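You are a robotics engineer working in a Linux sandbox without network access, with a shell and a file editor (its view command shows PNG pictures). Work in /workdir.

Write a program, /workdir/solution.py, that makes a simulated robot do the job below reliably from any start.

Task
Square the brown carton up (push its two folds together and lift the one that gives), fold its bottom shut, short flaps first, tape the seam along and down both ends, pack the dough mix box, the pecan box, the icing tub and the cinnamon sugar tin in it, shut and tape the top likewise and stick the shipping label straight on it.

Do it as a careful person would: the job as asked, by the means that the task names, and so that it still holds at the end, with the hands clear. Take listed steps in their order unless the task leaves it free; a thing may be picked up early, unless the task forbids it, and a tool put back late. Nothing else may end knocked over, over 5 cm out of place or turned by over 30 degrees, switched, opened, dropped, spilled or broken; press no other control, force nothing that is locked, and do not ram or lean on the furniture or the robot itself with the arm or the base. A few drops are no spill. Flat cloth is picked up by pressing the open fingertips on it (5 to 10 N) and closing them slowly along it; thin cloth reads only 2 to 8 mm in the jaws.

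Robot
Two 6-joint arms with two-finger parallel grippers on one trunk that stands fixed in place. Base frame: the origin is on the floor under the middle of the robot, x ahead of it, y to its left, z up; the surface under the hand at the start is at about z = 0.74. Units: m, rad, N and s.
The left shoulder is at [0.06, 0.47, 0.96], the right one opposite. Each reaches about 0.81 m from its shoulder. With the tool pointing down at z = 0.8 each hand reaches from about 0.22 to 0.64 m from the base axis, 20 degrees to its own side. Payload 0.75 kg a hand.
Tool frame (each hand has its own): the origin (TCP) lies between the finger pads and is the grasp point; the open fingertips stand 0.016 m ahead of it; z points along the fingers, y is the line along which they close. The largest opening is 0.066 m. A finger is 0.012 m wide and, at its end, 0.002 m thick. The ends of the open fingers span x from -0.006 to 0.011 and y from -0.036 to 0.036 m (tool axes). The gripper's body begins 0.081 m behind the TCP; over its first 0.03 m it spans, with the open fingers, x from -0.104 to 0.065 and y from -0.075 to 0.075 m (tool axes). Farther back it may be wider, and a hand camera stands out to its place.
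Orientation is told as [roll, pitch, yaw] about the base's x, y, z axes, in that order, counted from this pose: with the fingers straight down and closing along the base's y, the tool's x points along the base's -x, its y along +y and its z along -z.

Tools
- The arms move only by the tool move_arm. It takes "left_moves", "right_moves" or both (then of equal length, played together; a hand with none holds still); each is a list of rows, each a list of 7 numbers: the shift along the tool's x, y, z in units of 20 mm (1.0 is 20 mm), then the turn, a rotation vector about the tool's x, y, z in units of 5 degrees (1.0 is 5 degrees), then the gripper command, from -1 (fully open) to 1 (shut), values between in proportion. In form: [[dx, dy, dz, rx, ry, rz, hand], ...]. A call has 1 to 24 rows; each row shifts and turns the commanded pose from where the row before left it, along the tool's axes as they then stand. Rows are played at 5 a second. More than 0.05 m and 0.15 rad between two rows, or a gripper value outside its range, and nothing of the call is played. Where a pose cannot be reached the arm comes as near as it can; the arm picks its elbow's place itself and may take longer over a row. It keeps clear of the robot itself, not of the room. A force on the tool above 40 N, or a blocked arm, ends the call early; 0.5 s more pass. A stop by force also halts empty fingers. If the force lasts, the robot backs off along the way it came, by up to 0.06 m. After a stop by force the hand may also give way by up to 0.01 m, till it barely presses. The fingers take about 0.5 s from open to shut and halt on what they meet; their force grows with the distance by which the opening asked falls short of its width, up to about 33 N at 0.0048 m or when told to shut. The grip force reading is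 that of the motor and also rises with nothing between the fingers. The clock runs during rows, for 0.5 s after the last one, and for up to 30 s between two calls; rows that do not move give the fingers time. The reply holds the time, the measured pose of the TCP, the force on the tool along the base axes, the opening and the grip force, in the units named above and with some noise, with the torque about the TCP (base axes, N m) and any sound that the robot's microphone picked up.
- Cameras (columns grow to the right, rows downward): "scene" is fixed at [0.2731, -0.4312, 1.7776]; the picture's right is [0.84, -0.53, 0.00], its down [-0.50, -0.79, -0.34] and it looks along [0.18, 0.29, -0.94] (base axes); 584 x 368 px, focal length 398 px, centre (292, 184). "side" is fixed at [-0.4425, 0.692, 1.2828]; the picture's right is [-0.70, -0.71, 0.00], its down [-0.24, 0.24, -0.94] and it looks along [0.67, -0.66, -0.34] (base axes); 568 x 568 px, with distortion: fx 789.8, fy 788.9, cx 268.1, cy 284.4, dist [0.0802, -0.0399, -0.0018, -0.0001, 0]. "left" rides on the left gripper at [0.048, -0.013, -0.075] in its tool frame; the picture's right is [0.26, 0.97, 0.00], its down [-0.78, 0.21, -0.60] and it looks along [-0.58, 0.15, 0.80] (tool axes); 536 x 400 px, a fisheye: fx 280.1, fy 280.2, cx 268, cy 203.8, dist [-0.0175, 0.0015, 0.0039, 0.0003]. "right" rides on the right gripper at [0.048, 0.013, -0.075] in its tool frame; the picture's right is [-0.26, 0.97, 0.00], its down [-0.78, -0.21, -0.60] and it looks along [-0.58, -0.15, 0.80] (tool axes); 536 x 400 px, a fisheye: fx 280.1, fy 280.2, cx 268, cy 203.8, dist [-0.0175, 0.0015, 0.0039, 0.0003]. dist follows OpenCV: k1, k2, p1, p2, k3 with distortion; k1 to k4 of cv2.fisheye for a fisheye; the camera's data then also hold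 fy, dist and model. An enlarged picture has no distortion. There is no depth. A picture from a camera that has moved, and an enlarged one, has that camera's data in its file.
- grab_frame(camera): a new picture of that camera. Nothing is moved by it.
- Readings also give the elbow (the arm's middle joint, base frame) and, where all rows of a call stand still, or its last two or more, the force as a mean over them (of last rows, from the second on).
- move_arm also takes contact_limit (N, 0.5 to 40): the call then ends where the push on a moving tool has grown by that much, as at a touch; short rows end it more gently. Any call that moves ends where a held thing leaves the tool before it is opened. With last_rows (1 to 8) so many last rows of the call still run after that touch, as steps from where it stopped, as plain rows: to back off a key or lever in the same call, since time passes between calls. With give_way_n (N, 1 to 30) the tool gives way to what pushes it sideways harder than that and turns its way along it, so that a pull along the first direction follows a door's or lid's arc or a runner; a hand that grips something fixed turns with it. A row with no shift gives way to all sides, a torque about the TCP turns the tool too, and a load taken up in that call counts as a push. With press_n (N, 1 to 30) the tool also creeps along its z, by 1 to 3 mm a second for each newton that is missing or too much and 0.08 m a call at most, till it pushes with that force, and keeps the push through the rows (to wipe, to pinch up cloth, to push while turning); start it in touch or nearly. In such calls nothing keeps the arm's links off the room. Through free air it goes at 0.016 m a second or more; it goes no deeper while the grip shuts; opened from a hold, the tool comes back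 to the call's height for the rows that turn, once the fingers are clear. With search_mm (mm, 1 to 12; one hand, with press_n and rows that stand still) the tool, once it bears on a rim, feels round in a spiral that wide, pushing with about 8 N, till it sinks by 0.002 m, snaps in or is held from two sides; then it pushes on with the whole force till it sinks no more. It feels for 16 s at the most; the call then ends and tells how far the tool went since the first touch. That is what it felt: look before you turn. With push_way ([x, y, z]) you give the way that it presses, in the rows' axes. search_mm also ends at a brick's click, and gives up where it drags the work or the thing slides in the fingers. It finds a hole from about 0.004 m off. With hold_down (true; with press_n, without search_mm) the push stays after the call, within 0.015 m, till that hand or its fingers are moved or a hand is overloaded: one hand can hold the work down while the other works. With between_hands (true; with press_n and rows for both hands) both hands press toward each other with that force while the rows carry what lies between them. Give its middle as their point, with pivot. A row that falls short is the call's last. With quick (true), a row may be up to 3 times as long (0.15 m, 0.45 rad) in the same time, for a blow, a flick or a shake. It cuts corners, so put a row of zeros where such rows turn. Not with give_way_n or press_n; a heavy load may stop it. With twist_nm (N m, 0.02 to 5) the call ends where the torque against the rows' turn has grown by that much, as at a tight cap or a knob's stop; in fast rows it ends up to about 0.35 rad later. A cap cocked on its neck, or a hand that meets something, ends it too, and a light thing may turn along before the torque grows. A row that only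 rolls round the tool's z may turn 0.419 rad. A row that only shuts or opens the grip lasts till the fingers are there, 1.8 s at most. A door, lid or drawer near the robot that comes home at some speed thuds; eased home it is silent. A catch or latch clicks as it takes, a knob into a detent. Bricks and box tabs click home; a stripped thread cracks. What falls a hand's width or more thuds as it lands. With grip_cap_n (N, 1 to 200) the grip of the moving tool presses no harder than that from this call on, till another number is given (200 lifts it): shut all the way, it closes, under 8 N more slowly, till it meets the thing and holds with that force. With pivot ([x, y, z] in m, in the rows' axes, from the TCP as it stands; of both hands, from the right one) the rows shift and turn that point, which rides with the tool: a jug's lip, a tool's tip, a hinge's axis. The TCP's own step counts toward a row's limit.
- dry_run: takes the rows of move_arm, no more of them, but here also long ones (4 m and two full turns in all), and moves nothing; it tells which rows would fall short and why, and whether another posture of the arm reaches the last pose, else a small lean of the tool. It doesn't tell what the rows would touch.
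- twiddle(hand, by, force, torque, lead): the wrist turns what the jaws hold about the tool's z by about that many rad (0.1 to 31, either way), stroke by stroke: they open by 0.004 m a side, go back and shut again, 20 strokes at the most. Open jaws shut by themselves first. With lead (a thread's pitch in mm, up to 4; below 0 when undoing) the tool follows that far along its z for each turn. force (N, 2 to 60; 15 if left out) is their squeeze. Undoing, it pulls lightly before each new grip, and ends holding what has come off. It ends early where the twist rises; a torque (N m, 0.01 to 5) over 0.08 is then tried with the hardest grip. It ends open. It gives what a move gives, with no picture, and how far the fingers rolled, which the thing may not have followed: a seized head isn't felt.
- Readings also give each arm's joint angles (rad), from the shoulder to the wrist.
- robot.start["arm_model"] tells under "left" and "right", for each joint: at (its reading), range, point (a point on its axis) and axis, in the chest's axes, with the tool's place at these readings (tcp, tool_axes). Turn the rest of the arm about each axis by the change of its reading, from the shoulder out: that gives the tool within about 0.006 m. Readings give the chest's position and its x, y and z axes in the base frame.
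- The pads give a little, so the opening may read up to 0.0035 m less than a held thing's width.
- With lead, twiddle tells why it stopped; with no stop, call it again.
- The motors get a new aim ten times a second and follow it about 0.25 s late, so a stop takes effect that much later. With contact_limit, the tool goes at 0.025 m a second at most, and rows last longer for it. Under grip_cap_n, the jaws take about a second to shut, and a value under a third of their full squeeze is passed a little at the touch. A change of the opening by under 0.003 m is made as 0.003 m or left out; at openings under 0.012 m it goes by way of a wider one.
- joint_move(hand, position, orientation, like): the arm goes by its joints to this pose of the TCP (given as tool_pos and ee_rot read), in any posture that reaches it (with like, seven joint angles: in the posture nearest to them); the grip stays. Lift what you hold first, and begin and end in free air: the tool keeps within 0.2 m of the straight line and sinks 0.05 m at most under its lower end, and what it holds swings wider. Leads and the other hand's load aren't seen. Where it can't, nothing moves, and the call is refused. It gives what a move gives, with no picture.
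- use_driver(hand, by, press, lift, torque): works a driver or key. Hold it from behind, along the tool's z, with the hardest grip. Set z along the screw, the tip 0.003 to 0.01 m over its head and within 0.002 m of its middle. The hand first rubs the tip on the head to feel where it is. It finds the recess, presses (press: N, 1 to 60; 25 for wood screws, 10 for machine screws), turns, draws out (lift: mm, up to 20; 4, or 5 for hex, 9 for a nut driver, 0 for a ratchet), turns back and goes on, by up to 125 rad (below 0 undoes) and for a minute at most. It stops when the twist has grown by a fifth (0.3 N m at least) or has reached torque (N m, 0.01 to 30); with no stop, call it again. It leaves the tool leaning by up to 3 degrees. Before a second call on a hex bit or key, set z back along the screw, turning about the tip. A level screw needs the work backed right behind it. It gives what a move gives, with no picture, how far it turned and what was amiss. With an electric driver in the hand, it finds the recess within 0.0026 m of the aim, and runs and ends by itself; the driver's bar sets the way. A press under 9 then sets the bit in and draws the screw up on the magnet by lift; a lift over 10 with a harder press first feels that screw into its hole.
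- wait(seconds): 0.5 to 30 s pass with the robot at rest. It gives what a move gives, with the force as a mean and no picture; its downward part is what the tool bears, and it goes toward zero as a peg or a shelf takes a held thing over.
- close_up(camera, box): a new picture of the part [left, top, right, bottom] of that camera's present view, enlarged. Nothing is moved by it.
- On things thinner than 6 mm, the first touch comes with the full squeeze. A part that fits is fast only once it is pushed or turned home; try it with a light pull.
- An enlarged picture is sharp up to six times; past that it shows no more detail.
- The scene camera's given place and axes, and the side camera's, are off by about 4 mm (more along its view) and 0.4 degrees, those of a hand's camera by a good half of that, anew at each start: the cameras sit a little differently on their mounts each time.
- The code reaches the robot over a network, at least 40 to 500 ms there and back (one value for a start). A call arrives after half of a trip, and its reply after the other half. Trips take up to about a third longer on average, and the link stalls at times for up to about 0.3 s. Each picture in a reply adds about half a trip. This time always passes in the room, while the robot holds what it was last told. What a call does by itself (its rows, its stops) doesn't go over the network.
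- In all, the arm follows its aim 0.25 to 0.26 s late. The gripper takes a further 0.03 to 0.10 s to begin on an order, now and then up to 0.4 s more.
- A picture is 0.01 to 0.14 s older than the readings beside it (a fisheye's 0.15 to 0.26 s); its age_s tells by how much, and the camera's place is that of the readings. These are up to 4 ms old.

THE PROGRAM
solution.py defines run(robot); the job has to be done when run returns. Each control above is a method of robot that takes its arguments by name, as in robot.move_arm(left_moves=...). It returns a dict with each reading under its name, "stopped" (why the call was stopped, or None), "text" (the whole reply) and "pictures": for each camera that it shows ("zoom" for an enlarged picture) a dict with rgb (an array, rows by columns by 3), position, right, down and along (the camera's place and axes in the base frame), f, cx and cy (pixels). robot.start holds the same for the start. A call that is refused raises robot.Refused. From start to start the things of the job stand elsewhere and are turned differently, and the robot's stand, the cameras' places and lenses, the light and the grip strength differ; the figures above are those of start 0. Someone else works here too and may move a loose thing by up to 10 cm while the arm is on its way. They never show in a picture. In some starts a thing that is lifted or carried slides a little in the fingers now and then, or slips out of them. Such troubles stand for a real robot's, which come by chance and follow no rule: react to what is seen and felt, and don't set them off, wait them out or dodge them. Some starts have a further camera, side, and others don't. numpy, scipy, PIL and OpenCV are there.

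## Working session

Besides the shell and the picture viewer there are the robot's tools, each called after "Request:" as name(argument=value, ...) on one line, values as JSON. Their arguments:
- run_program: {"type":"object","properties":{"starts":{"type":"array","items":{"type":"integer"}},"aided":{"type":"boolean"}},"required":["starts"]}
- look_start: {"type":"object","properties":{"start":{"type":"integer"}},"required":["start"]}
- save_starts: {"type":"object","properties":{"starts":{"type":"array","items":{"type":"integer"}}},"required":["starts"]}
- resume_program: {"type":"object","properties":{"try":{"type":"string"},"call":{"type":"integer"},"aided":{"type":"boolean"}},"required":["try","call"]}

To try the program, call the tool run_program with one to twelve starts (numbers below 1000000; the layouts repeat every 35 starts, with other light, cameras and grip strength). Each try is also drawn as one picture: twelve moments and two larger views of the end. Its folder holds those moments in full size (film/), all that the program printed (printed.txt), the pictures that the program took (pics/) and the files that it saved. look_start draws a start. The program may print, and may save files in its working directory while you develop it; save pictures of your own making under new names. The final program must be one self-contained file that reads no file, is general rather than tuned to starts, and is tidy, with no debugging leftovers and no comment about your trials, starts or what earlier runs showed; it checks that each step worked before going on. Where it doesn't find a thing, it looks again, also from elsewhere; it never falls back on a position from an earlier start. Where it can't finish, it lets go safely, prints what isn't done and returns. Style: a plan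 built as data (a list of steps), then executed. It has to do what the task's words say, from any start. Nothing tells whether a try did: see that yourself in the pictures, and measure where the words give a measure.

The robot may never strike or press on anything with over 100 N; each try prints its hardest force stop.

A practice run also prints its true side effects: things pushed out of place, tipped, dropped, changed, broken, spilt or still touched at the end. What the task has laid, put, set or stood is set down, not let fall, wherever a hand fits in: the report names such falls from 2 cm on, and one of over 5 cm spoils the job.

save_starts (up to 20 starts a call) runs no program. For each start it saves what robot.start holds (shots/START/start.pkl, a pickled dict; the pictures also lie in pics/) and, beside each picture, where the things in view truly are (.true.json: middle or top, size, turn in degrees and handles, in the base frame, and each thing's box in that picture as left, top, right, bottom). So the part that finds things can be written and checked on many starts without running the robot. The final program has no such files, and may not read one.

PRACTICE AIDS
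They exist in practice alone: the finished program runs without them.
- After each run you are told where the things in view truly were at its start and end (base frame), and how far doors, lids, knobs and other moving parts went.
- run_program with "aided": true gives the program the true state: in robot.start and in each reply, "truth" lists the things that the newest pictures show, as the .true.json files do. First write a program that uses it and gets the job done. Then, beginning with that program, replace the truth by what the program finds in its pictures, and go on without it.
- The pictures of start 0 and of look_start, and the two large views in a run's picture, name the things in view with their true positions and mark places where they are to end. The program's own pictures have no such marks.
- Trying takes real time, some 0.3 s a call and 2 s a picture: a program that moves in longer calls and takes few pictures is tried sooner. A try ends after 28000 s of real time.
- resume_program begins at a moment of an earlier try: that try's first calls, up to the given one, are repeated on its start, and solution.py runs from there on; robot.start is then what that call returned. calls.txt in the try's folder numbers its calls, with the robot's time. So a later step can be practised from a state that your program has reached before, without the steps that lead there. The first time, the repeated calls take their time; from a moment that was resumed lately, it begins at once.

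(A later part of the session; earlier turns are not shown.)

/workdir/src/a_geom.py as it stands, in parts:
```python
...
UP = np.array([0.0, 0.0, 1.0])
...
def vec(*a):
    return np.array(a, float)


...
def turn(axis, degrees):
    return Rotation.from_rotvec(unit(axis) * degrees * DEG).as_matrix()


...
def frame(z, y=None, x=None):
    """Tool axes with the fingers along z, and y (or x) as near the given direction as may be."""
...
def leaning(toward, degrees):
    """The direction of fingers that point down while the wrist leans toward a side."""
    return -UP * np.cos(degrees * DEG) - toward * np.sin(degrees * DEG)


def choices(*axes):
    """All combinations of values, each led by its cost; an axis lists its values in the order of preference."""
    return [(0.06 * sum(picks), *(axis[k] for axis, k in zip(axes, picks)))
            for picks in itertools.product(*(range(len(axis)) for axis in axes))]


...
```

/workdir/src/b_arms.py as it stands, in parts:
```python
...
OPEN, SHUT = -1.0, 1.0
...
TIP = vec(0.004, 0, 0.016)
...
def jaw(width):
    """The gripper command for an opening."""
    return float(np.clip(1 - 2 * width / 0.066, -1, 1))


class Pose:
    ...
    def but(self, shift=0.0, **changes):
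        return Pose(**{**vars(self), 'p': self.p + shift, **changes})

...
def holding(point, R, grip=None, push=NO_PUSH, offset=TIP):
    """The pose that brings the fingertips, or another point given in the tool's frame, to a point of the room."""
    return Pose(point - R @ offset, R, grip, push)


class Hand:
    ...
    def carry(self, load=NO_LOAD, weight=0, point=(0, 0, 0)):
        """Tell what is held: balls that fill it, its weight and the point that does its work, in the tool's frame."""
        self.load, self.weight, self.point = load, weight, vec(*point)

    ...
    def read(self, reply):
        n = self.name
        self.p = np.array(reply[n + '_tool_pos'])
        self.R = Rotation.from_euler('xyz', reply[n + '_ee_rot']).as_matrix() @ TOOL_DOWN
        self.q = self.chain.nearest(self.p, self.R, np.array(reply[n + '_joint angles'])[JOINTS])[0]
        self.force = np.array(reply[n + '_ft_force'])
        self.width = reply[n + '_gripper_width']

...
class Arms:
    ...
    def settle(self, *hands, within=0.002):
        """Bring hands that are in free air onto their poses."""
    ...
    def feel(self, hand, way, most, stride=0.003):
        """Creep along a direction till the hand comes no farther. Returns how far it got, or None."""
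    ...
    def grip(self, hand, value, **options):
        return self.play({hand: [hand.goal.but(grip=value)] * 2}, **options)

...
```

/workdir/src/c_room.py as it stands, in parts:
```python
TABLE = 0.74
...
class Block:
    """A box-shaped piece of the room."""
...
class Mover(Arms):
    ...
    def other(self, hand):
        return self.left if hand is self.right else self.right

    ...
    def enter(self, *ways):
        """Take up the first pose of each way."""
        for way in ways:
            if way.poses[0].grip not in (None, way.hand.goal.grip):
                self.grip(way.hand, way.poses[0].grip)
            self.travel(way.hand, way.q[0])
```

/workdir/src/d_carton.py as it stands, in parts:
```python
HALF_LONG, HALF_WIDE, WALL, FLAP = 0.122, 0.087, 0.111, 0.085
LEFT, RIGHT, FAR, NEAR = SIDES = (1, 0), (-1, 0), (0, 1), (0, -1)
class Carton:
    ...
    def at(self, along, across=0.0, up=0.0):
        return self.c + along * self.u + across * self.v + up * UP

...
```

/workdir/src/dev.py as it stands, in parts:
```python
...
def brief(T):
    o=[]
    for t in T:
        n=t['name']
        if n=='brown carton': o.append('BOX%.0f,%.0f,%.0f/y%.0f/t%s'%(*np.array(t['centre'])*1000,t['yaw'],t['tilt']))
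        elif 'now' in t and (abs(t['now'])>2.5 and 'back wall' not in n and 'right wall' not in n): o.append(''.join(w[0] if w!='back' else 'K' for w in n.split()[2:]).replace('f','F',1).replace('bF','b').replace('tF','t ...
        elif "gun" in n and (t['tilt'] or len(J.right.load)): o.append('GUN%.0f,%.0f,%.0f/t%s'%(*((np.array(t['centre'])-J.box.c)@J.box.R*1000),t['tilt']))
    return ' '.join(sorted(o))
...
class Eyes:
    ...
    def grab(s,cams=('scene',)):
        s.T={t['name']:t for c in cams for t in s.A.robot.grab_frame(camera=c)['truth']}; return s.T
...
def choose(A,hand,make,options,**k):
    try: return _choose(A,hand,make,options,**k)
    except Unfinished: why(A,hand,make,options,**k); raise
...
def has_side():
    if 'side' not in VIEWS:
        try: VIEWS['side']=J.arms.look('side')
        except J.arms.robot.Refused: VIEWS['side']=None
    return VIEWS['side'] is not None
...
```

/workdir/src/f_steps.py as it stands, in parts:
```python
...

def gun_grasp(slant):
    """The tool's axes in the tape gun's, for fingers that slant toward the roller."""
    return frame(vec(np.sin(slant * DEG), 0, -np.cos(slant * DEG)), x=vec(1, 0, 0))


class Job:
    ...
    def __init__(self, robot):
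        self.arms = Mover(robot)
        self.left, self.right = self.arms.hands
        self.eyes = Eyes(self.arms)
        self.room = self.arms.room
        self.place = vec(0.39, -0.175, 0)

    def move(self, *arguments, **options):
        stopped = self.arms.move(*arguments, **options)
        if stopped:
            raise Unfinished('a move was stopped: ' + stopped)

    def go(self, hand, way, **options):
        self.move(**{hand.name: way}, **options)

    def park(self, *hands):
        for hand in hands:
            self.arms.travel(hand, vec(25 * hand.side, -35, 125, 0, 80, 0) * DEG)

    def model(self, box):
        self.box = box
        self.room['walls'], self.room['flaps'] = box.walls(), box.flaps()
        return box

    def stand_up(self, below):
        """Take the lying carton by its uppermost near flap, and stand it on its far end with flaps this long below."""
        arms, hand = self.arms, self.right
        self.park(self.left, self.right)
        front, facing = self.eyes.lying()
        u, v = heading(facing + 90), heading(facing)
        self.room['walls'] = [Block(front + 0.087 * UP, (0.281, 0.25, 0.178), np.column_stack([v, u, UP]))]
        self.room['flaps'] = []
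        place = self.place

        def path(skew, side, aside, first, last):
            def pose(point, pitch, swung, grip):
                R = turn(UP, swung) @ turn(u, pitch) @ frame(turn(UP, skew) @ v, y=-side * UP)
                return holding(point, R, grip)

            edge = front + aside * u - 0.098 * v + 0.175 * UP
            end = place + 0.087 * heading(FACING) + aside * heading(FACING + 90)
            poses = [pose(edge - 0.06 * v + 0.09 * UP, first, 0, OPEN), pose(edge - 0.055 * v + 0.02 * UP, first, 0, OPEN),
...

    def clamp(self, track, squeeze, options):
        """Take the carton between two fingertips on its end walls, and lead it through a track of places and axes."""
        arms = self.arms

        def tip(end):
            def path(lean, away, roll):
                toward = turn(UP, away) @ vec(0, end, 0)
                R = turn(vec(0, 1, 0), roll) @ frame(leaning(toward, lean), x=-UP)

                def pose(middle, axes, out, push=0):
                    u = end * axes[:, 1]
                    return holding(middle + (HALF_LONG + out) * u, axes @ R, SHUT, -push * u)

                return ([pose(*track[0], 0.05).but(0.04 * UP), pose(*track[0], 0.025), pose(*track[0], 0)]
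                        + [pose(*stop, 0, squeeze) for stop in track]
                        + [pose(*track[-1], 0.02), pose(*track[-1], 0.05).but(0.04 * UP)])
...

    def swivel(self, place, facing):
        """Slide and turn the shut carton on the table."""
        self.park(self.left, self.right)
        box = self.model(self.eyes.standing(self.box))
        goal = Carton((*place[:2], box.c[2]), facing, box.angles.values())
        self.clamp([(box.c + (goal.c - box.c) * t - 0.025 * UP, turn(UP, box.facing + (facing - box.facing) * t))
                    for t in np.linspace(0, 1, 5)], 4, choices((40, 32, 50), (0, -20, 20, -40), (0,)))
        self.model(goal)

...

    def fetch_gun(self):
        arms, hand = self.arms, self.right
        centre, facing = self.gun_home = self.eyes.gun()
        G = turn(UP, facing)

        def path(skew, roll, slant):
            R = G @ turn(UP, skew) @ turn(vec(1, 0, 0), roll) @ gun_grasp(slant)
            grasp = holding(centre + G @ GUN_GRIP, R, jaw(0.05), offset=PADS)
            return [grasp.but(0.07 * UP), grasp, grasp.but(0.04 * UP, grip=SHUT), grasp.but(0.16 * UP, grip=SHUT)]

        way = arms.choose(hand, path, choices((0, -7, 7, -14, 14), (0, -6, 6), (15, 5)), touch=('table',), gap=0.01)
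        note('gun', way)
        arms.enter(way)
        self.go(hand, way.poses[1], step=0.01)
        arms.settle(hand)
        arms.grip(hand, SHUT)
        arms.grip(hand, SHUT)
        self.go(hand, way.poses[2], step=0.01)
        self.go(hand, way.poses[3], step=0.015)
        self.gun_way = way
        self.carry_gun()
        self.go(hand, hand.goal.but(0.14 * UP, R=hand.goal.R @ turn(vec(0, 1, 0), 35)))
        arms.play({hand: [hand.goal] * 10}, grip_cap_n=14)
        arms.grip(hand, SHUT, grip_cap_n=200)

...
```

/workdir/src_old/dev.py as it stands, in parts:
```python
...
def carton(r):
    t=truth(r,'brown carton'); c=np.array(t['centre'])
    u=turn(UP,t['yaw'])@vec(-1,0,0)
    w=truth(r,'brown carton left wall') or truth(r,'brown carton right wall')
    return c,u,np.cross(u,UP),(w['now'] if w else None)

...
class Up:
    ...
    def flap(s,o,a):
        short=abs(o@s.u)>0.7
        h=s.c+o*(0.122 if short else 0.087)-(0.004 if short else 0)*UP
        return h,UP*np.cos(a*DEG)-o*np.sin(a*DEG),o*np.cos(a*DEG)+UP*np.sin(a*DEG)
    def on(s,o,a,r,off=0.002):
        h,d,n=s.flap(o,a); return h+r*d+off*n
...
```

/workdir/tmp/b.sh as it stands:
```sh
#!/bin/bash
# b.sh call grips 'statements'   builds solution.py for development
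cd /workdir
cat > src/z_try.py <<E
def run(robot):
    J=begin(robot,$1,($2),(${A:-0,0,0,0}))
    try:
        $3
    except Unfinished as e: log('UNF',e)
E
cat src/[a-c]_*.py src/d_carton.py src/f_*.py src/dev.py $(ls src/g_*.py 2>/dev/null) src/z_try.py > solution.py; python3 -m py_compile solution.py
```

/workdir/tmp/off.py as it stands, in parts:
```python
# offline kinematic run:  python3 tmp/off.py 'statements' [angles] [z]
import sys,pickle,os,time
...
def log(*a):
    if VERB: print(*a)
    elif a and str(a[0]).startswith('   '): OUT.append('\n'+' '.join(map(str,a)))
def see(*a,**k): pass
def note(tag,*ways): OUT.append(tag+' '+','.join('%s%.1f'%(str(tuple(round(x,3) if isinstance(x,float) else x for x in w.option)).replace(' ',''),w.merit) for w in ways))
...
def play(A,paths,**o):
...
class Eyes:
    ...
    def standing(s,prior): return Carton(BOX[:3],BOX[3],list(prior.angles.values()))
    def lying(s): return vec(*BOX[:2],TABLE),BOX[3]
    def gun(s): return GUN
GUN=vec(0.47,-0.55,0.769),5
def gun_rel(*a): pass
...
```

```bash
cd /workdir
python3 - <<'E'
s=open('src/f_steps.py').read()
s=s.replace("def stand_up(self, below):","def stand_up(self, place, goal, below):").replace("        place = self.place\n","").replace("        self.place = vec(0.39, -0.175, 0)\n","")
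a=s.index("    def stand_up("); b=s.index("    def clamp(")
s=s[:a]+s[a:b].replace("FACING","goal")+s[b:]
s=s.replace("""goal.c - box.c) * t - 0.025 * UP, turn(UP, box.facing + (facing - box.facing) * t))
                    for t in np.linspace(0, 1, 5)], 4, choices((40, 32, 50), (0, -20, 20, -40), (0,)))""","""goal.c - box.c) * t - 0.025 * UP, turn(UP, box.facing + (facing - box.facing) * t))
                    for t in np.linspace(0, 1, 5)], squeeze, choices(leans, (0, -20, 20, -40), (0, 180)))""").replace("def swivel(self, place, facing):","def swivel(self, place, facing, squeeze=5, leans=(40, 32, 50)):")
s=s.replace("R = turn(vec(0, 1, 0), roll) @ frame(leaning(toward, lean), x=-UP)","R = frame(leaning(toward, lean), x=-UP) @ turn(UP, -end * roll)")
s=s.replace("    def fetch_gun(self):",'''    def splay(self):
        """Bend both long flaps outward, each hand against the other."""
        arms = self.arms
        self.park(self.left, self.right)
        box = self.model(self.eyes.standing(self.box))
        u, v = box.u, box.v

        def path(side, R, grip):
            def pose(angle, off=-0.004, force=0):
                return holding(box.on(side, angle, 0.06, off) + 0.06 * u, R, grip, force * box.flap(side, angle)[2])

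            return ([pose(0, -0.035).but(0.06 * UP), pose(0, -0.035), pose(0)]
                    + [pose(a, force=-0.15 * a) for a in (-12, -24, -36, -48)] + [pose(-15), pose(-10).but(0.07 * UP)])

        def one_tip(lean, away):
            toward = turn(UP, away) @ u
            return path(NEAR, frame(leaning(toward, lean), x=toward), SHUT)

        def two_tips(lean, side):
            return path(FAR, frame(leaning(-v, lean), x=side * v), OPEN)

        rules = dict(touch=('walls', 'flaps'), gap=0.01)
        ways = (arms.choose(self.left, one_tip, choices((50, 56, 44, 62), (20, 35, 5)), width=0.0, **rules),
                arms.choose(self.right, two_tips, choices((8, 0), (-1, 1)), **rules))
        note('splay', *ways)
        arms.enter(*ways)
        self.move(*(way.poses[1:3] for way in ways), step=0.01)
        see('in')
        self.move(*(way.poses[3:7] for way in ways), step=0.006)
        see('wide')
        self.move(*(way.poses[7:] for way in ways), step=0.01)
        see('splayed')

    def pick(self, hand, good, leans):
        """Take one of the goods from where it stands. Returns the tool's axes and its depth in the good's frame."""
        arms = self.arms
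        foot, facing = self.eyes.good(good)
        self.room[good.name] = [Block(foot + good.size[2] / 2 * UP, good.size, turn(UP, facing))]
        height = good.size[2] - 0.018

        def grasp(lean):
            return frame(leaning(vec(1, 0, 0), lean), x=vec(1, 0, 0))

        def path(lean, yaw):
            R = turn(UP, facing + yaw) @ grasp(lean)
            down = holding(foot + height * UP, R, OPEN)
            return [down.but(-0.07 * R[:, 2]), down, down.but(0.11 * UP, grip=SHUT)]

        yaws = range(0, 360, 30 if good.round else 180)
        way = arms.choose(hand, path, [(0.06 * k, lean, yaw) for k, lean in enumerate(leans) for yaw in yaws], touch=(good.name,))
        note('pick', way)
        arms.enter(way)
        arms.settle(hand)
        self.go(hand, way.poses[1], step=0.01)
        arms.play({hand: [hand.goal.but(grip=SHUT)] * 7}, grip_cap_n=20)
        see('grasp', P=hand.p)
        del self.room[good.name]
        R = grasp(way.option[0])
        sole = TIP - height * UP @ R
        spots = [vec(x, 0, z) for x in np.linspace(-1, 1, 3) * (good.size[0] - good.size[1]) / 2 for z in (0.024, good.size[2] - 0.024)]
        hand.carry(np.array([(*(sole + spot @ R), good.size[1] / 2) for spot in spots]), good.weight, sole)
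        self.go(hand, way.poses[2], step=0.012)
        return R

    def put(self, way, good):
        """Go down a way with one of the goods till it stands, let go, and go back up."""
        arms, hand = self.arms, way.hand
        arms.enter(way)
        arms.settle(hand)
        self.go(hand, way.poses[1:], step=0.01)
        see('down', P=hand.p)
        log(arms.feel(hand, -UP, 0.04))
        hand.carry()
        arms.grip(hand, jaw(good.size[1] + 0.01))
        see('let go', P=hand.p)
        self.go(hand, [pose.but(grip=hand.goal.grip) for pose in way.poses[-2::-1]], step=0.015)
        arms.grip(hand, OPEN)

    def relay(self, good):
        """Set one of the goods where the right hand can take it."""
        grasp = self.pick(self.left, good, (22, -22, 28, -28))

        def path(yaw):
            down = holding(self.spot + 0.012 * UP, turn(UP, yaw) @ grasp, SHUT, offset=self.left.point)
            return [down.but(0.1 * UP), down.but(0.04 * UP), down]

        way = self.arms.choose(self.left, path, choices((110, -70, 90, -90, 130, -50)), touch=('table',))
        note('relay', way)
        self.put(way, good)
        self.park(self.left)

    def pack(self, good):
        """Set one of the goods into its quarter of the carton, tilted so that the hand keeps to the middle."""
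        box = self.model(self.eyes.standing(self.box))
        grasp = self.pick(self.right, good, (-12,))
        along, across = good.berth

        def path(tilt):
            def pose(part, height):
                R = turn(box.u, -np.sign(across) * tilt * part) @ turn(UP, box.facing + 90 * np.sign(along)) @ grasp
                return holding(box.at(along * (0.6 + 0.4 * part), across * part, height - WALL), R, SHUT, offset=self.right.point)

            return [pose(0.3, WALL + FLAP + 0.03), pose(0.5, 0.14), pose(1, 0.09), pose(1, 0.026)]

        way = self.arms.choose(self.right, path, choices((12, 15, 9)), touch=('walls',), gap=0.005, width=good.size[1])
        note('pack', way)
        self.put(way, good)

    def fetch_gun(self):''')
s=s.replace("def gun_grasp(slant):",'''class Good:
    """A thing to be packed: its size, and its place along and across the carton."""

    def __init__(self, name, size, weight, berth):
        self.name, self.size, self.weight, self.berth, self.round = name, vec(*size), weight, berth, size[0] == size[1]


GOODS = (Good('dough mix box', (0.11, 0.052, 0.068), 2, (-0.045, -0.037)),
         Good('pecan box', (0.09, 0.046, 0.052), 1, (0.05, 0.04)),
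         Good('icing tub', (0.054, 0.054, 0.058), 1, (0.058, -0.037)),
         Good('cinnamon sugar tin', (0.046, 0.046, 0.07), 1, (-0.055, 0.04)))


def gun_grasp(slant):''')
s=s.replace("        self.room = self.arms.room\n","        self.room = self.arms.room\n        self.spot = vec(0.39, -0.05, TABLE)\n")
open('src/f_steps.py','w').write(s)
s=open('src/dev.py').read()
s=s.replace("    def gun(s):","""    def good(s,g):
        t=s.grab(('scene','side') if has_side() else ('scene',))[g.name]; return np.array(t['centre'])-g.size[2]/2*UP,t['yaw']
    def gun(s):""")
s=s.replace("""        elif "gun" in n""","""        elif n in [g.name for g in GOODS]: o.append('%s%.0f,%.0f,%.0f/%s'%(n[:3],*((np.array(t['centre'])-J.box.c)@J.box.R*1000),t['tilt']))
        elif "gun" in n""")
open('src/dev.py','w').write(s)
s=open('tmp/off.py').read(); s=s.replace("    def gun(s): return GUN","    def gun(s): return GUN\n    def good(s,g): return GOODAT.pop(0)"); open('tmp/off.py','w').write(s)
E
grep -n "close_up\|grab" runs/086*/calls.txt | sed -n '/^33[0-9]/p;/^34/p' | head; A=0,0,0,0 tmp/b.sh 335 'SHUT,SHUT' 'J.stand_up(vec(0.40,-0.285,0),0,0); J.splay(); [(J.relay(g),J.pack(g)) for g in GOODS]';  C='[(0.40,-0.285,0),(0.44,-0.305,5),(0.38,-0.235,-5)]' W=600 python3 tmp/off.py 'J.splay()
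J.box.angles.update({FAR:-25,NEAR:-25}); J.spot=vec(0.39,y+0.235,TABLE)
for g in GOODS:
  GOODAT=[(vec(0.4,0.3,0.745),-72),(J.spot,110)]; J.relay(g); J.pack(g)' '(0,0,0,0)' '(0.851,)'
```

```text
34:34 42.8 s grab_frame
330:330 406.5 s close_up
332:332 410.0 s close_up
334:334 412.9 s close_up
341:341 422.1 s grab_frame
349:349 432.8 s close_up
(0.4, -0.285, 0.851, 0) splay (62,35)1.6,(8,-1)2.0 pick (22,0)2.0 relay (110,)1.9 pick (-12,180)2.0 pack (12,)2.0 pick (22,180)2.0 relay (110,)2.0 pick (-12,180)2.0 pack (12,)1.9 pick (22,270)2.0 relay (110,)2.0 pick (-12,60)2.0 pack (12,)2.0 pick (22,270)2.0 relay (110,)2.0 pick (-12,60)2.0 pack (12,)2.0 | apart 52 splay 0.9s
(0.44, -0.305, 0.851, 5) 
    (62, 20) fl1 room -0.08@0 q5 17@6 jump 0.23 gap 19@1 [] q[  66   68   11  178  -39 -178] 
    (62, 20) fl0 room -0.08@0 q5 17@6 jump 0.23 gap 19@1 [] q[66 68 11 -2 39  2] 
    (62, 5) fl1 room -0.19@0 q5 19@6 jump 0.34 gap 25@6 [] q[  61   68   11 -156  -43  153] 
    (62, 5) fl0 room -0.19@0 q5 19@6 jump 0.34 gap 25@6 [] q[ 61  68  11  24  43 -27] UNF the left hand has no free way within its reach | apart 9000  0.1s
(0.38, -0.235, 0.851, -5) splay (50,5)1.9,(8,-1)2.0 pick (22,180)2.0 relay (110,)2.0 
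    (-12, 0) fl0 room 0.35@1 q5 63@1 jump 0.27 gap -26@1 ['flaps'] q[ 51  50  61  12  63 116] 
    (-12, 0) fl1 room 0.10@2 q5 63@1 jump 0.27 gap -26@1 ['flaps'] q[  51   43   52 -170  -79  -61] 
    (-12, 180) fl1 room -0.25@0 q5 98@1 jump 0.23 gap 30@1 [] q[  60   69   11  170 -108  127] 
    (-12, 180) fl0 room -0.25@0 q5 98@1 jump 0.23 gap 30@1 [] q[ 60  69  11 -10 108 -53] UNF the right hand has no free way within its reach | apart 2 splay 0.2s
```

```bash
cd /workdir && ls && wc -l src/*.py && cat tmp/b.sh && cat src/a_geom.py src/b_arms.py
```

```text
__pycache__
pics
runs
shots
solution.py
src
src_old
start0
tmp
  168 src/a_geom.py
  186 src/b_arms.py
  149 src/c_room.py
   42 src/d_carton.py
  104 src/dev.py
  502 src/f_steps.py
    5 src/z_try.py
 1156 total
#!/bin/bash
# b.sh call grips 'statements'   builds solution.py for development
cd /workdir
cat > src/z_try.py <<E
def run(robot):
    J=begin(robot,$1,($2),(${A:-0,0,0,0}))
    try:
        $3
    except Unfinished as e: log('UNF',e)
E
cat src/[a-c]_*.py src/d_carton.py src/f_*.py src/dev.py $(ls src/g_*.py 2>/dev/null) src/z_try.py > solution.py; python3 -m py_compile solution.py
import copy
import itertools

import numpy as np
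import cv2
from scipy.spatial.transform import Rotation
from scipy.optimize import least_squares

DEG = np.pi / 180
UP = np.array([0.0, 0.0, 1.0])
JOINTS = [0, 1, 3, 4, 5, 6]
TOOL_DOWN = np.diag([-1.0, 1.0, -1.0])


def vec(*a):
    return np.array(a, float)


def unit(v):
    v = np.asarray(v, float)
    return v / np.linalg.norm(v)


def turn(axis, degrees):
    return Rotation.from_rotvec(unit(axis) * degrees * DEG).as_matrix()


def rotvec(R):
    return Rotation.from_matrix(R).as_rotvec()


def rotmat(v):
    return Rotation.from_rotvec(v).as_matrix()


def frame(z, y=None, x=None):
    """Tool axes with the fingers along z, and y (or x) as near the given direction as may be."""
    z = unit(z)
    if y is not None:
        y = unit(y - z * np.dot(y, z))
        x = np.cross(y, z)
    else:
        x = unit(x - z * np.dot(x, z))
        y = np.cross(z, x)
    return np.column_stack([x, y, z])


def heading(degrees):
    return vec(np.cos(degrees * DEG), np.sin(degrees * DEG), 0)


def bearing(v):
    return np.arctan2(v[1], v[0]) / DEG


def leaning(toward, degrees):
    """The direction of fingers that point down while the wrist leans toward a side."""
    return -UP * np.cos(degrees * DEG) - toward * np.sin(degrees * DEG)


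def choices(*axes):
    """All combinations of values, each led by its cost; an axis lists its values in the order of preference."""
    return [(0.06 * sum(picks), *(axis[k] for axis, k in zip(axes, picks)))
            for picks in itertools.product(*(range(len(axis)) for axis in axes))]


class Chain:
    """Closed-form kinematics of one arm, with its sizes taken from the robot's arm model."""

    def __init__(self, model, chest):
        at, limits = np.array(model['at'])[JOINTS], np.array(model['range'])[JOINTS]
        points, axes = np.array(model['point'])[JOINTS] + chest, np.array(model['axis'])[JOINTS]
        self.shoulder, elbow, wrist = points[1], points[2], points[4]
        self.upper = np.linalg.norm(elbow - self.shoulder)
        self.fore = np.linalg.norm(wrist - elbow)
        self.palm = np.linalg.norm(np.array(model['tcp']) + chest - wrist)
        self.crook = np.arccos((elbow - self.shoulder)[2] / self.upper) * np.sign(
            np.dot(elbow - self.shoulder, np.cross(axes[1], UP))) - at[1]
        self.sign = np.sign(vec(axes[0][2], 1, 1, np.dot(axes[3], wrist - elbow), 1,
                                np.dot(axes[5], model['tool_axes'][2])))
        self.low, self.high = limits.T

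    def forward(self, q):
        """Tool position and axes, wrist and elbow for (an array of) joint angles."""
        a = np.asarray(q, float) * self.sign

        def link(pitch):
            return np.stack([np.cos(a[..., 0]) * np.sin(pitch), np.sin(a[..., 0]) * np.sin(pitch), np.cos(pitch)], -1)

        elbow = self.shoulder + self.upper * link(a[..., 1] + self.crook)
        wrist = elbow + self.fore * link(a[..., 1] + a[..., 2])
        R = (Rotation.from_euler('ZY', np.stack([a[..., 0], a[..., 1] + a[..., 2]], -1))
             * Rotation.from_euler('ZYZ', a[..., 3:])).as_matrix()
        return wrist + self.palm * R[..., 2], R, wrist, elbow

    def inverse(self, p, R, flipped=False):
        """Joint angles for (arrays of) poses, and the room they leave to the ends of the reach and the joints."""
        p, R = np.asarray(p, float), np.asarray(R, float)
        w = p - self.palm * R[..., 2] - self.shoulder
        out, span = np.hypot(w[..., 0], w[..., 1]), np.linalg.norm(w, axis=-1)
        knee = np.arccos(np.clip((span ** 2 - self.upper ** 2 - self.fore ** 2) / (2 * self.upper * self.fore), -1, 1))
        lean = np.arctan2(out, w[..., 2]) - np.arctan2(self.fore * np.sin(knee), self.upper + self.fore * np.cos(knee))
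        head = np.arctan2(w[..., 1], w[..., 0])
        M = np.swapaxes(Rotation.from_euler('ZY', np.stack([head, lean + knee], -1)).as_matrix(), -1, -2) @ R
        s = -1.0 if flipped else 1.0
        q = self.sign * np.stack([head, lean - self.crook, knee + self.crook,
                                  np.arctan2(s * M[..., 1, 2], s * M[..., 0, 2]),
                                  s * np.arccos(np.clip(M[..., 2, 2], -1, 1)),
                                  np.arctan2(s * M[..., 2, 1], -s * M[..., 2, 0])], -1)
        room = np.minimum(q - self.low, self.high - q).min(-1)
        return q, np.minimum(room, 15 * (self.upper + self.fore - span))

    def torques(self, q, force, point):
        """The joint torques that exert a force at a point given in the tool's frame."""
        p, R, _, _ = self.forward(q + 1e-5 * np.eye(7, 6, -1))
        work = (p + R @ point) @ force
        return (work[1:] - work[0]) / 1e-5

    def nearest(self, p, R, near):
        """The joint angles for one pose that lie nearest to given ones."""
        return min((self.inverse(p, R, f) for f in (False, True)), key=lambda s: np.abs(s[0] - near).sum())


class View:
    """A picture with its camera."""

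    def __init__(self, pic):
        self.rgb = np.asarray(pic['rgb'], np.uint8) if 'rgb' in pic else None
        self.p = np.array(pic['position'], float)
        u, _, vt = np.linalg.svd(np.column_stack([pic['right'], pic['down'], pic['along']]))
        self.R = u @ vt
        self.f = vec(pic['f'], pic.get('fy', pic['f']))
        self.c = vec(pic['cx'], pic['cy'])
        self.fish = pic.get('model') == 'fisheye'
        self.k = np.array(pic.get('dist', [0] * 5), float)

    def bend(self, a):
        k = self.k
        return a * (1 + k[0] * a ** 2 + k[1] * a ** 4 + k[2] * a ** 6 + k[3] * a ** 8)

    def project(self, P):
        c = (np.asarray(P, float) - self.p) @ self.R
        if self.fish:
            r = np.hypot(c[..., 0], c[..., 1]) + 1e-12
            xy = c[..., :2] * (self.bend(np.minimum(np.arctan2(r, c[..., 2]), 1.7)) / r)[..., None]
        else:
            xy = c[..., :2] / np.maximum(c[..., 2:], 1e-6)
            r2 = (xy ** 2).sum(-1, keepdims=True)
            xy = xy * (1 + self.k[0] * r2 + self.k[1] * r2 ** 2)
        return xy * self.f + self.c - 0.5

    def ray(self, uv):
        xy = (np.asarray(uv, float) + 0.5 - self.c) / self.f
        r = np.linalg.norm(xy, axis=-1, keepdims=True) + 1e-12
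        a = r.copy()
        if self.fish:
            for _ in range(5):
                a = a * r / self.bend(a)
            c = np.concatenate([xy / r * np.sin(a), np.cos(a)], -1)
        else:
            for _ in range(5):
                a = r / (1 + self.k[0] * a ** 2 + self.k[1] * a ** 4)
            c = np.concatenate([xy / r * a, np.ones_like(a)], -1)
        return (c / np.linalg.norm(c, axis=-1, keepdims=True)) @ self.R.T

    def on_level(self, uv, z):
        d = self.ray(uv)
        return self.p + d * ((z - self.p[2]) / d[..., 2:])
class Unfinished(Exception):
    """A step could not be completed."""


OPEN, SHUT = -1.0, 1.0
NO_PUSH, NO_LOAD = np.zeros(3), np.zeros((0, 4))
TIP = vec(0.004, 0, 0.016)
STIFFNESS = vec(68, 900, 900, 100, 400, 40)
STICTION = vec(2, 0, 7, 4, 4.5, 2.5) / 1000, vec(0, 27, 0, 0, 0, 0) / 1000
SAG = vec(0, 4, 7, 0, 0, 0) / 1000, vec(0, 30, 0, 0, 0, 0) / 1000


def jaw(width):
    """The gripper command for an opening."""
    return float(np.clip(1 - 2 * width / 0.066, -1, 1))


class Pose:
    """A wanted place and axes of a tool, with its grip (None: as it is) and the force it is to exert."""

    def __init__(self, p, R, grip=None, push=NO_PUSH):
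        self.p, self.R, self.grip, self.push = np.array(p, float), np.array(R, float), grip, np.array(push, float)

    def but(self, shift=0.0, **changes):
        return Pose(**{**vars(self), 'p': self.p + shift, **changes})

    def toward(self, other, part):
        return Pose(self.p + (other.p - self.p) * part, self.R @ rotmat(rotvec(self.R.T @ other.R) * part),
                    self.grip if other.grip is None else other.grip, self.push + (other.push - self.push) * part)


def holding(point, R, grip=None, push=NO_PUSH, offset=TIP):
    """The pose that brings the fingertips, or another point given in the tool's frame, to a point of the room."""
    return Pose(point - R @ offset, R, grip, push)


class Hand:
    """One arm: its readings, the pose it is meant to have, and the command that makes up for its soft joints."""

    def __init__(self, name, start):
        self.name, self.side = name, 1 if name == 'left' else -1
        self.carry()
        self.chain = Chain(start['arm_model'][name], np.array(start['chest position']))
        self.read(start)
        self.goal, self.goal_q = Pose(self.p, self.R, OPEN), self.q
        self.aim_p, self.aim_R = self.p, TOOL_DOWN
        self.way, self.trim = np.zeros(6), np.zeros(6)

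    def carry(self, load=NO_LOAD, weight=0, point=(0, 0, 0)):
        """Tell what is held: balls that fill it, its weight and the point that does its work, in the tool's frame."""
        self.load, self.weight, self.point = load, weight, vec(*point)

    def lag(self):
        """How far the working point is behind its wanted place."""
        return self.goal.p - self.p + (self.goal.R - self.R) @ self.point

    def read(self, reply):
        n = self.name
        self.p = np.array(reply[n + '_tool_pos'])
        self.R = Rotation.from_euler('xyz', reply[n + '_ee_rot']).as_matrix() @ TOOL_DOWN
        self.q = self.chain.nearest(self.p, self.R, np.array(reply[n + '_joint angles'])[JOINTS])[0]
        self.force = np.array(reply[n + '_ft_force'])
        self.width = reply[n + '_gripper_width']

    def halted(self):
        self.aim_p, self.aim_R = self.p, self.R
        self.goal, self.goal_q = Pose(self.p, self.R, self.goal.grip), self.q

    def command(self, pose, q):
        """The joint angles to ask for, so that the arm comes to rest in a pose."""
        change = q - self.goal_q
        self.way = np.clip(self.way + change / 0.002, -1, 1)
        self.trim = self.trim * np.exp(-np.abs(change).max() / 0.5)
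        self.goal, self.goal_q = pose, q
        strain = self.chain.torques(q, pose.push, self.point)
        if self.weight:
            strain += self.chain.torques(q, self.weight * UP, self.load[:, :3].mean(0))
        strain /= STIFFNESS
        out = np.linalg.norm((pose.p - 0.15 * pose.R[:, 2] - self.chain.shoulder)[:2])
        return q + (STICTION[0] + STICTION[1] * out) * self.way - SAG[0] - SAG[1] * out + self.trim + strain

    def row(self, pose):
        """The row of move_arm that leads on to a pose."""
        p, R, _, _ = self.chain.forward(self.command(pose, self.chain.nearest(pose.p, pose.R, self.goal_q)[0]))
        shift, twist = self.aim_R.T @ (p - self.aim_p), rotvec(self.aim_R.T @ R)
        part = 1 / max(1, np.linalg.norm(shift) / 0.049, np.linalg.norm(twist) / 0.148)
        self.aim_p, self.aim_R = self.aim_p + self.aim_R @ shift * part, self.aim_R @ rotmat(twist * part)
        return [float(v) for v in (*shift * part / 0.02, *twist * part / (5 * DEG), pose.grip)]

    def correct(self):
        """Take the present lag of the joints into the next commands."""
        lag = self.goal_q - self.q
        self.way = np.where(np.abs(lag) > 0.002, np.sign(lag), self.way)
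        self.trim = np.clip(self.trim + lag, -0.06, 0.06)


class Arms:
    """Moves the hands through poses given in the base frame."""

    def __init__(self, robot):
        self.robot = robot
        self.left, self.right = self.hands = Hand('left', robot.start), Hand('right', robot.start)
        self.reply, self.heard = robot.start, ''

    def take(self, reply):
        self.reply = reply
        self.heard += ' '.join(line for line in reply['text'].split('\n') if line.startswith('heard'))
        for hand in self.hands:
            hand.read(reply)
        return reply['stopped'] or ('out of reach' if 'out of reach' in reply['text'] else None)

    def play(self, paths, **options):
        """Play equally long lists of poses, one pose a row. Returns why it was stopped, if it was."""
        for first in range(0, len(next(iter(paths.values()))), 24):
            rows = {hand.name + '_moves': [hand.row(pose) for pose in path[first:first + 24]]
                    for hand, path in paths.items()}
            stopped = self.take(self.robot.move_arm(**rows, **options))
            if stopped:
                for hand in self.hands:
                    hand.halted()
                return stopped
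        return None

    def jump(self, hand, q):
        """Go to a posture by the joints. Tells whether the robot found a way."""
        before = copy.copy(hand)
        q = hand.command(Pose(*hand.chain.forward(q)[:2], hand.goal.grip), q)
        hand.aim_p, hand.aim_R, _, _ = hand.chain.forward(q)
        angles = Rotation.from_matrix(hand.aim_R @ TOOL_DOWN.T).as_euler('xyz')
        try:
            stopped = self.take(self.robot.joint_move(hand=hand.name, position=hand.aim_p.tolist(),
                                                      orientation=angles.tolist(), like=np.insert(q, 2, 0).tolist()))
        except self.robot.Refused:
            vars(hand).update(vars(before))
            return False
        if stopped:
            for each in self.hands:
                each.halted()
            raise Unfinished('the %s arm was stopped on its way: %s' % (hand.name, stopped))
        return True

    def move(self, left=None, right=None, step=0.03, spin=6.0, **options):
        """Go through waypoints on straight lines; both hands pass theirs together."""
        ways = {h: (w if isinstance(w, list) else [w]) for h, w in zip(self.hands, (left, right)) if w is not None}
        paths = {h: [h.goal] for h in ways}
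        for k in range(max(len(w) for w in ways.values())):
            legs = {h: (paths[h][-1], w[min(k, len(w) - 1)]) for h, w in ways.items()}
            n = int(np.ceil(max(max(1, np.linalg.norm(b.p - a.p) / step, np.linalg.norm(b.push - a.push) / 4,
                                    np.linalg.norm(rotvec(a.R.T @ b.R)) / (spin * DEG)) for a, b in legs.values())))
            for h, (a, b) in legs.items():
                paths[h] += [a.toward(b, i / n) for i in range(1, n + 1)]
        return self.play({h: path[1:] for h, path in paths.items()}, **options)

    def go(self, hand, way, **options):
        return self.move(**{hand.name: way}, **options)

    def settle(self, *hands, within=0.002):
        """Bring hands that are in free air onto their poses."""
        for _ in range(3):
            off = [h for h in hands if np.linalg.norm(h.lag()) > within]
            if not off:
                return
            for hand in off:
                hand.correct()
            self.play({h: [h.goal] for h in off})

    def feel(self, hand, way, most, stride=0.003):
        """Creep along a direction till the hand comes no farther. Returns how far it got, or None."""
        first, lag = hand.goal, []
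        for gone in np.arange(stride, most + stride, stride):
            self.go(hand, first.but(way * gone))
            lag.append(hand.lag() @ way)
            if lag[-1] - min(lag) > 0.0028:
                gone -= lag[-1] - min(lag)
                self.go(hand, first.but(way * gone))
                return gone
        return None

    def grip(self, hand, value, **options):
        return self.play({hand: [hand.goal.but(grip=value)] * 2}, **options)

    def look(self, camera):
        return View(self.robot.grab_frame(camera=camera)['pictures'][camera])

    def zoom(self, camera, box):
        return View(self.robot.close_up(camera=camera, box=[float(v) for v in box])['pictures']['zoom'])
```

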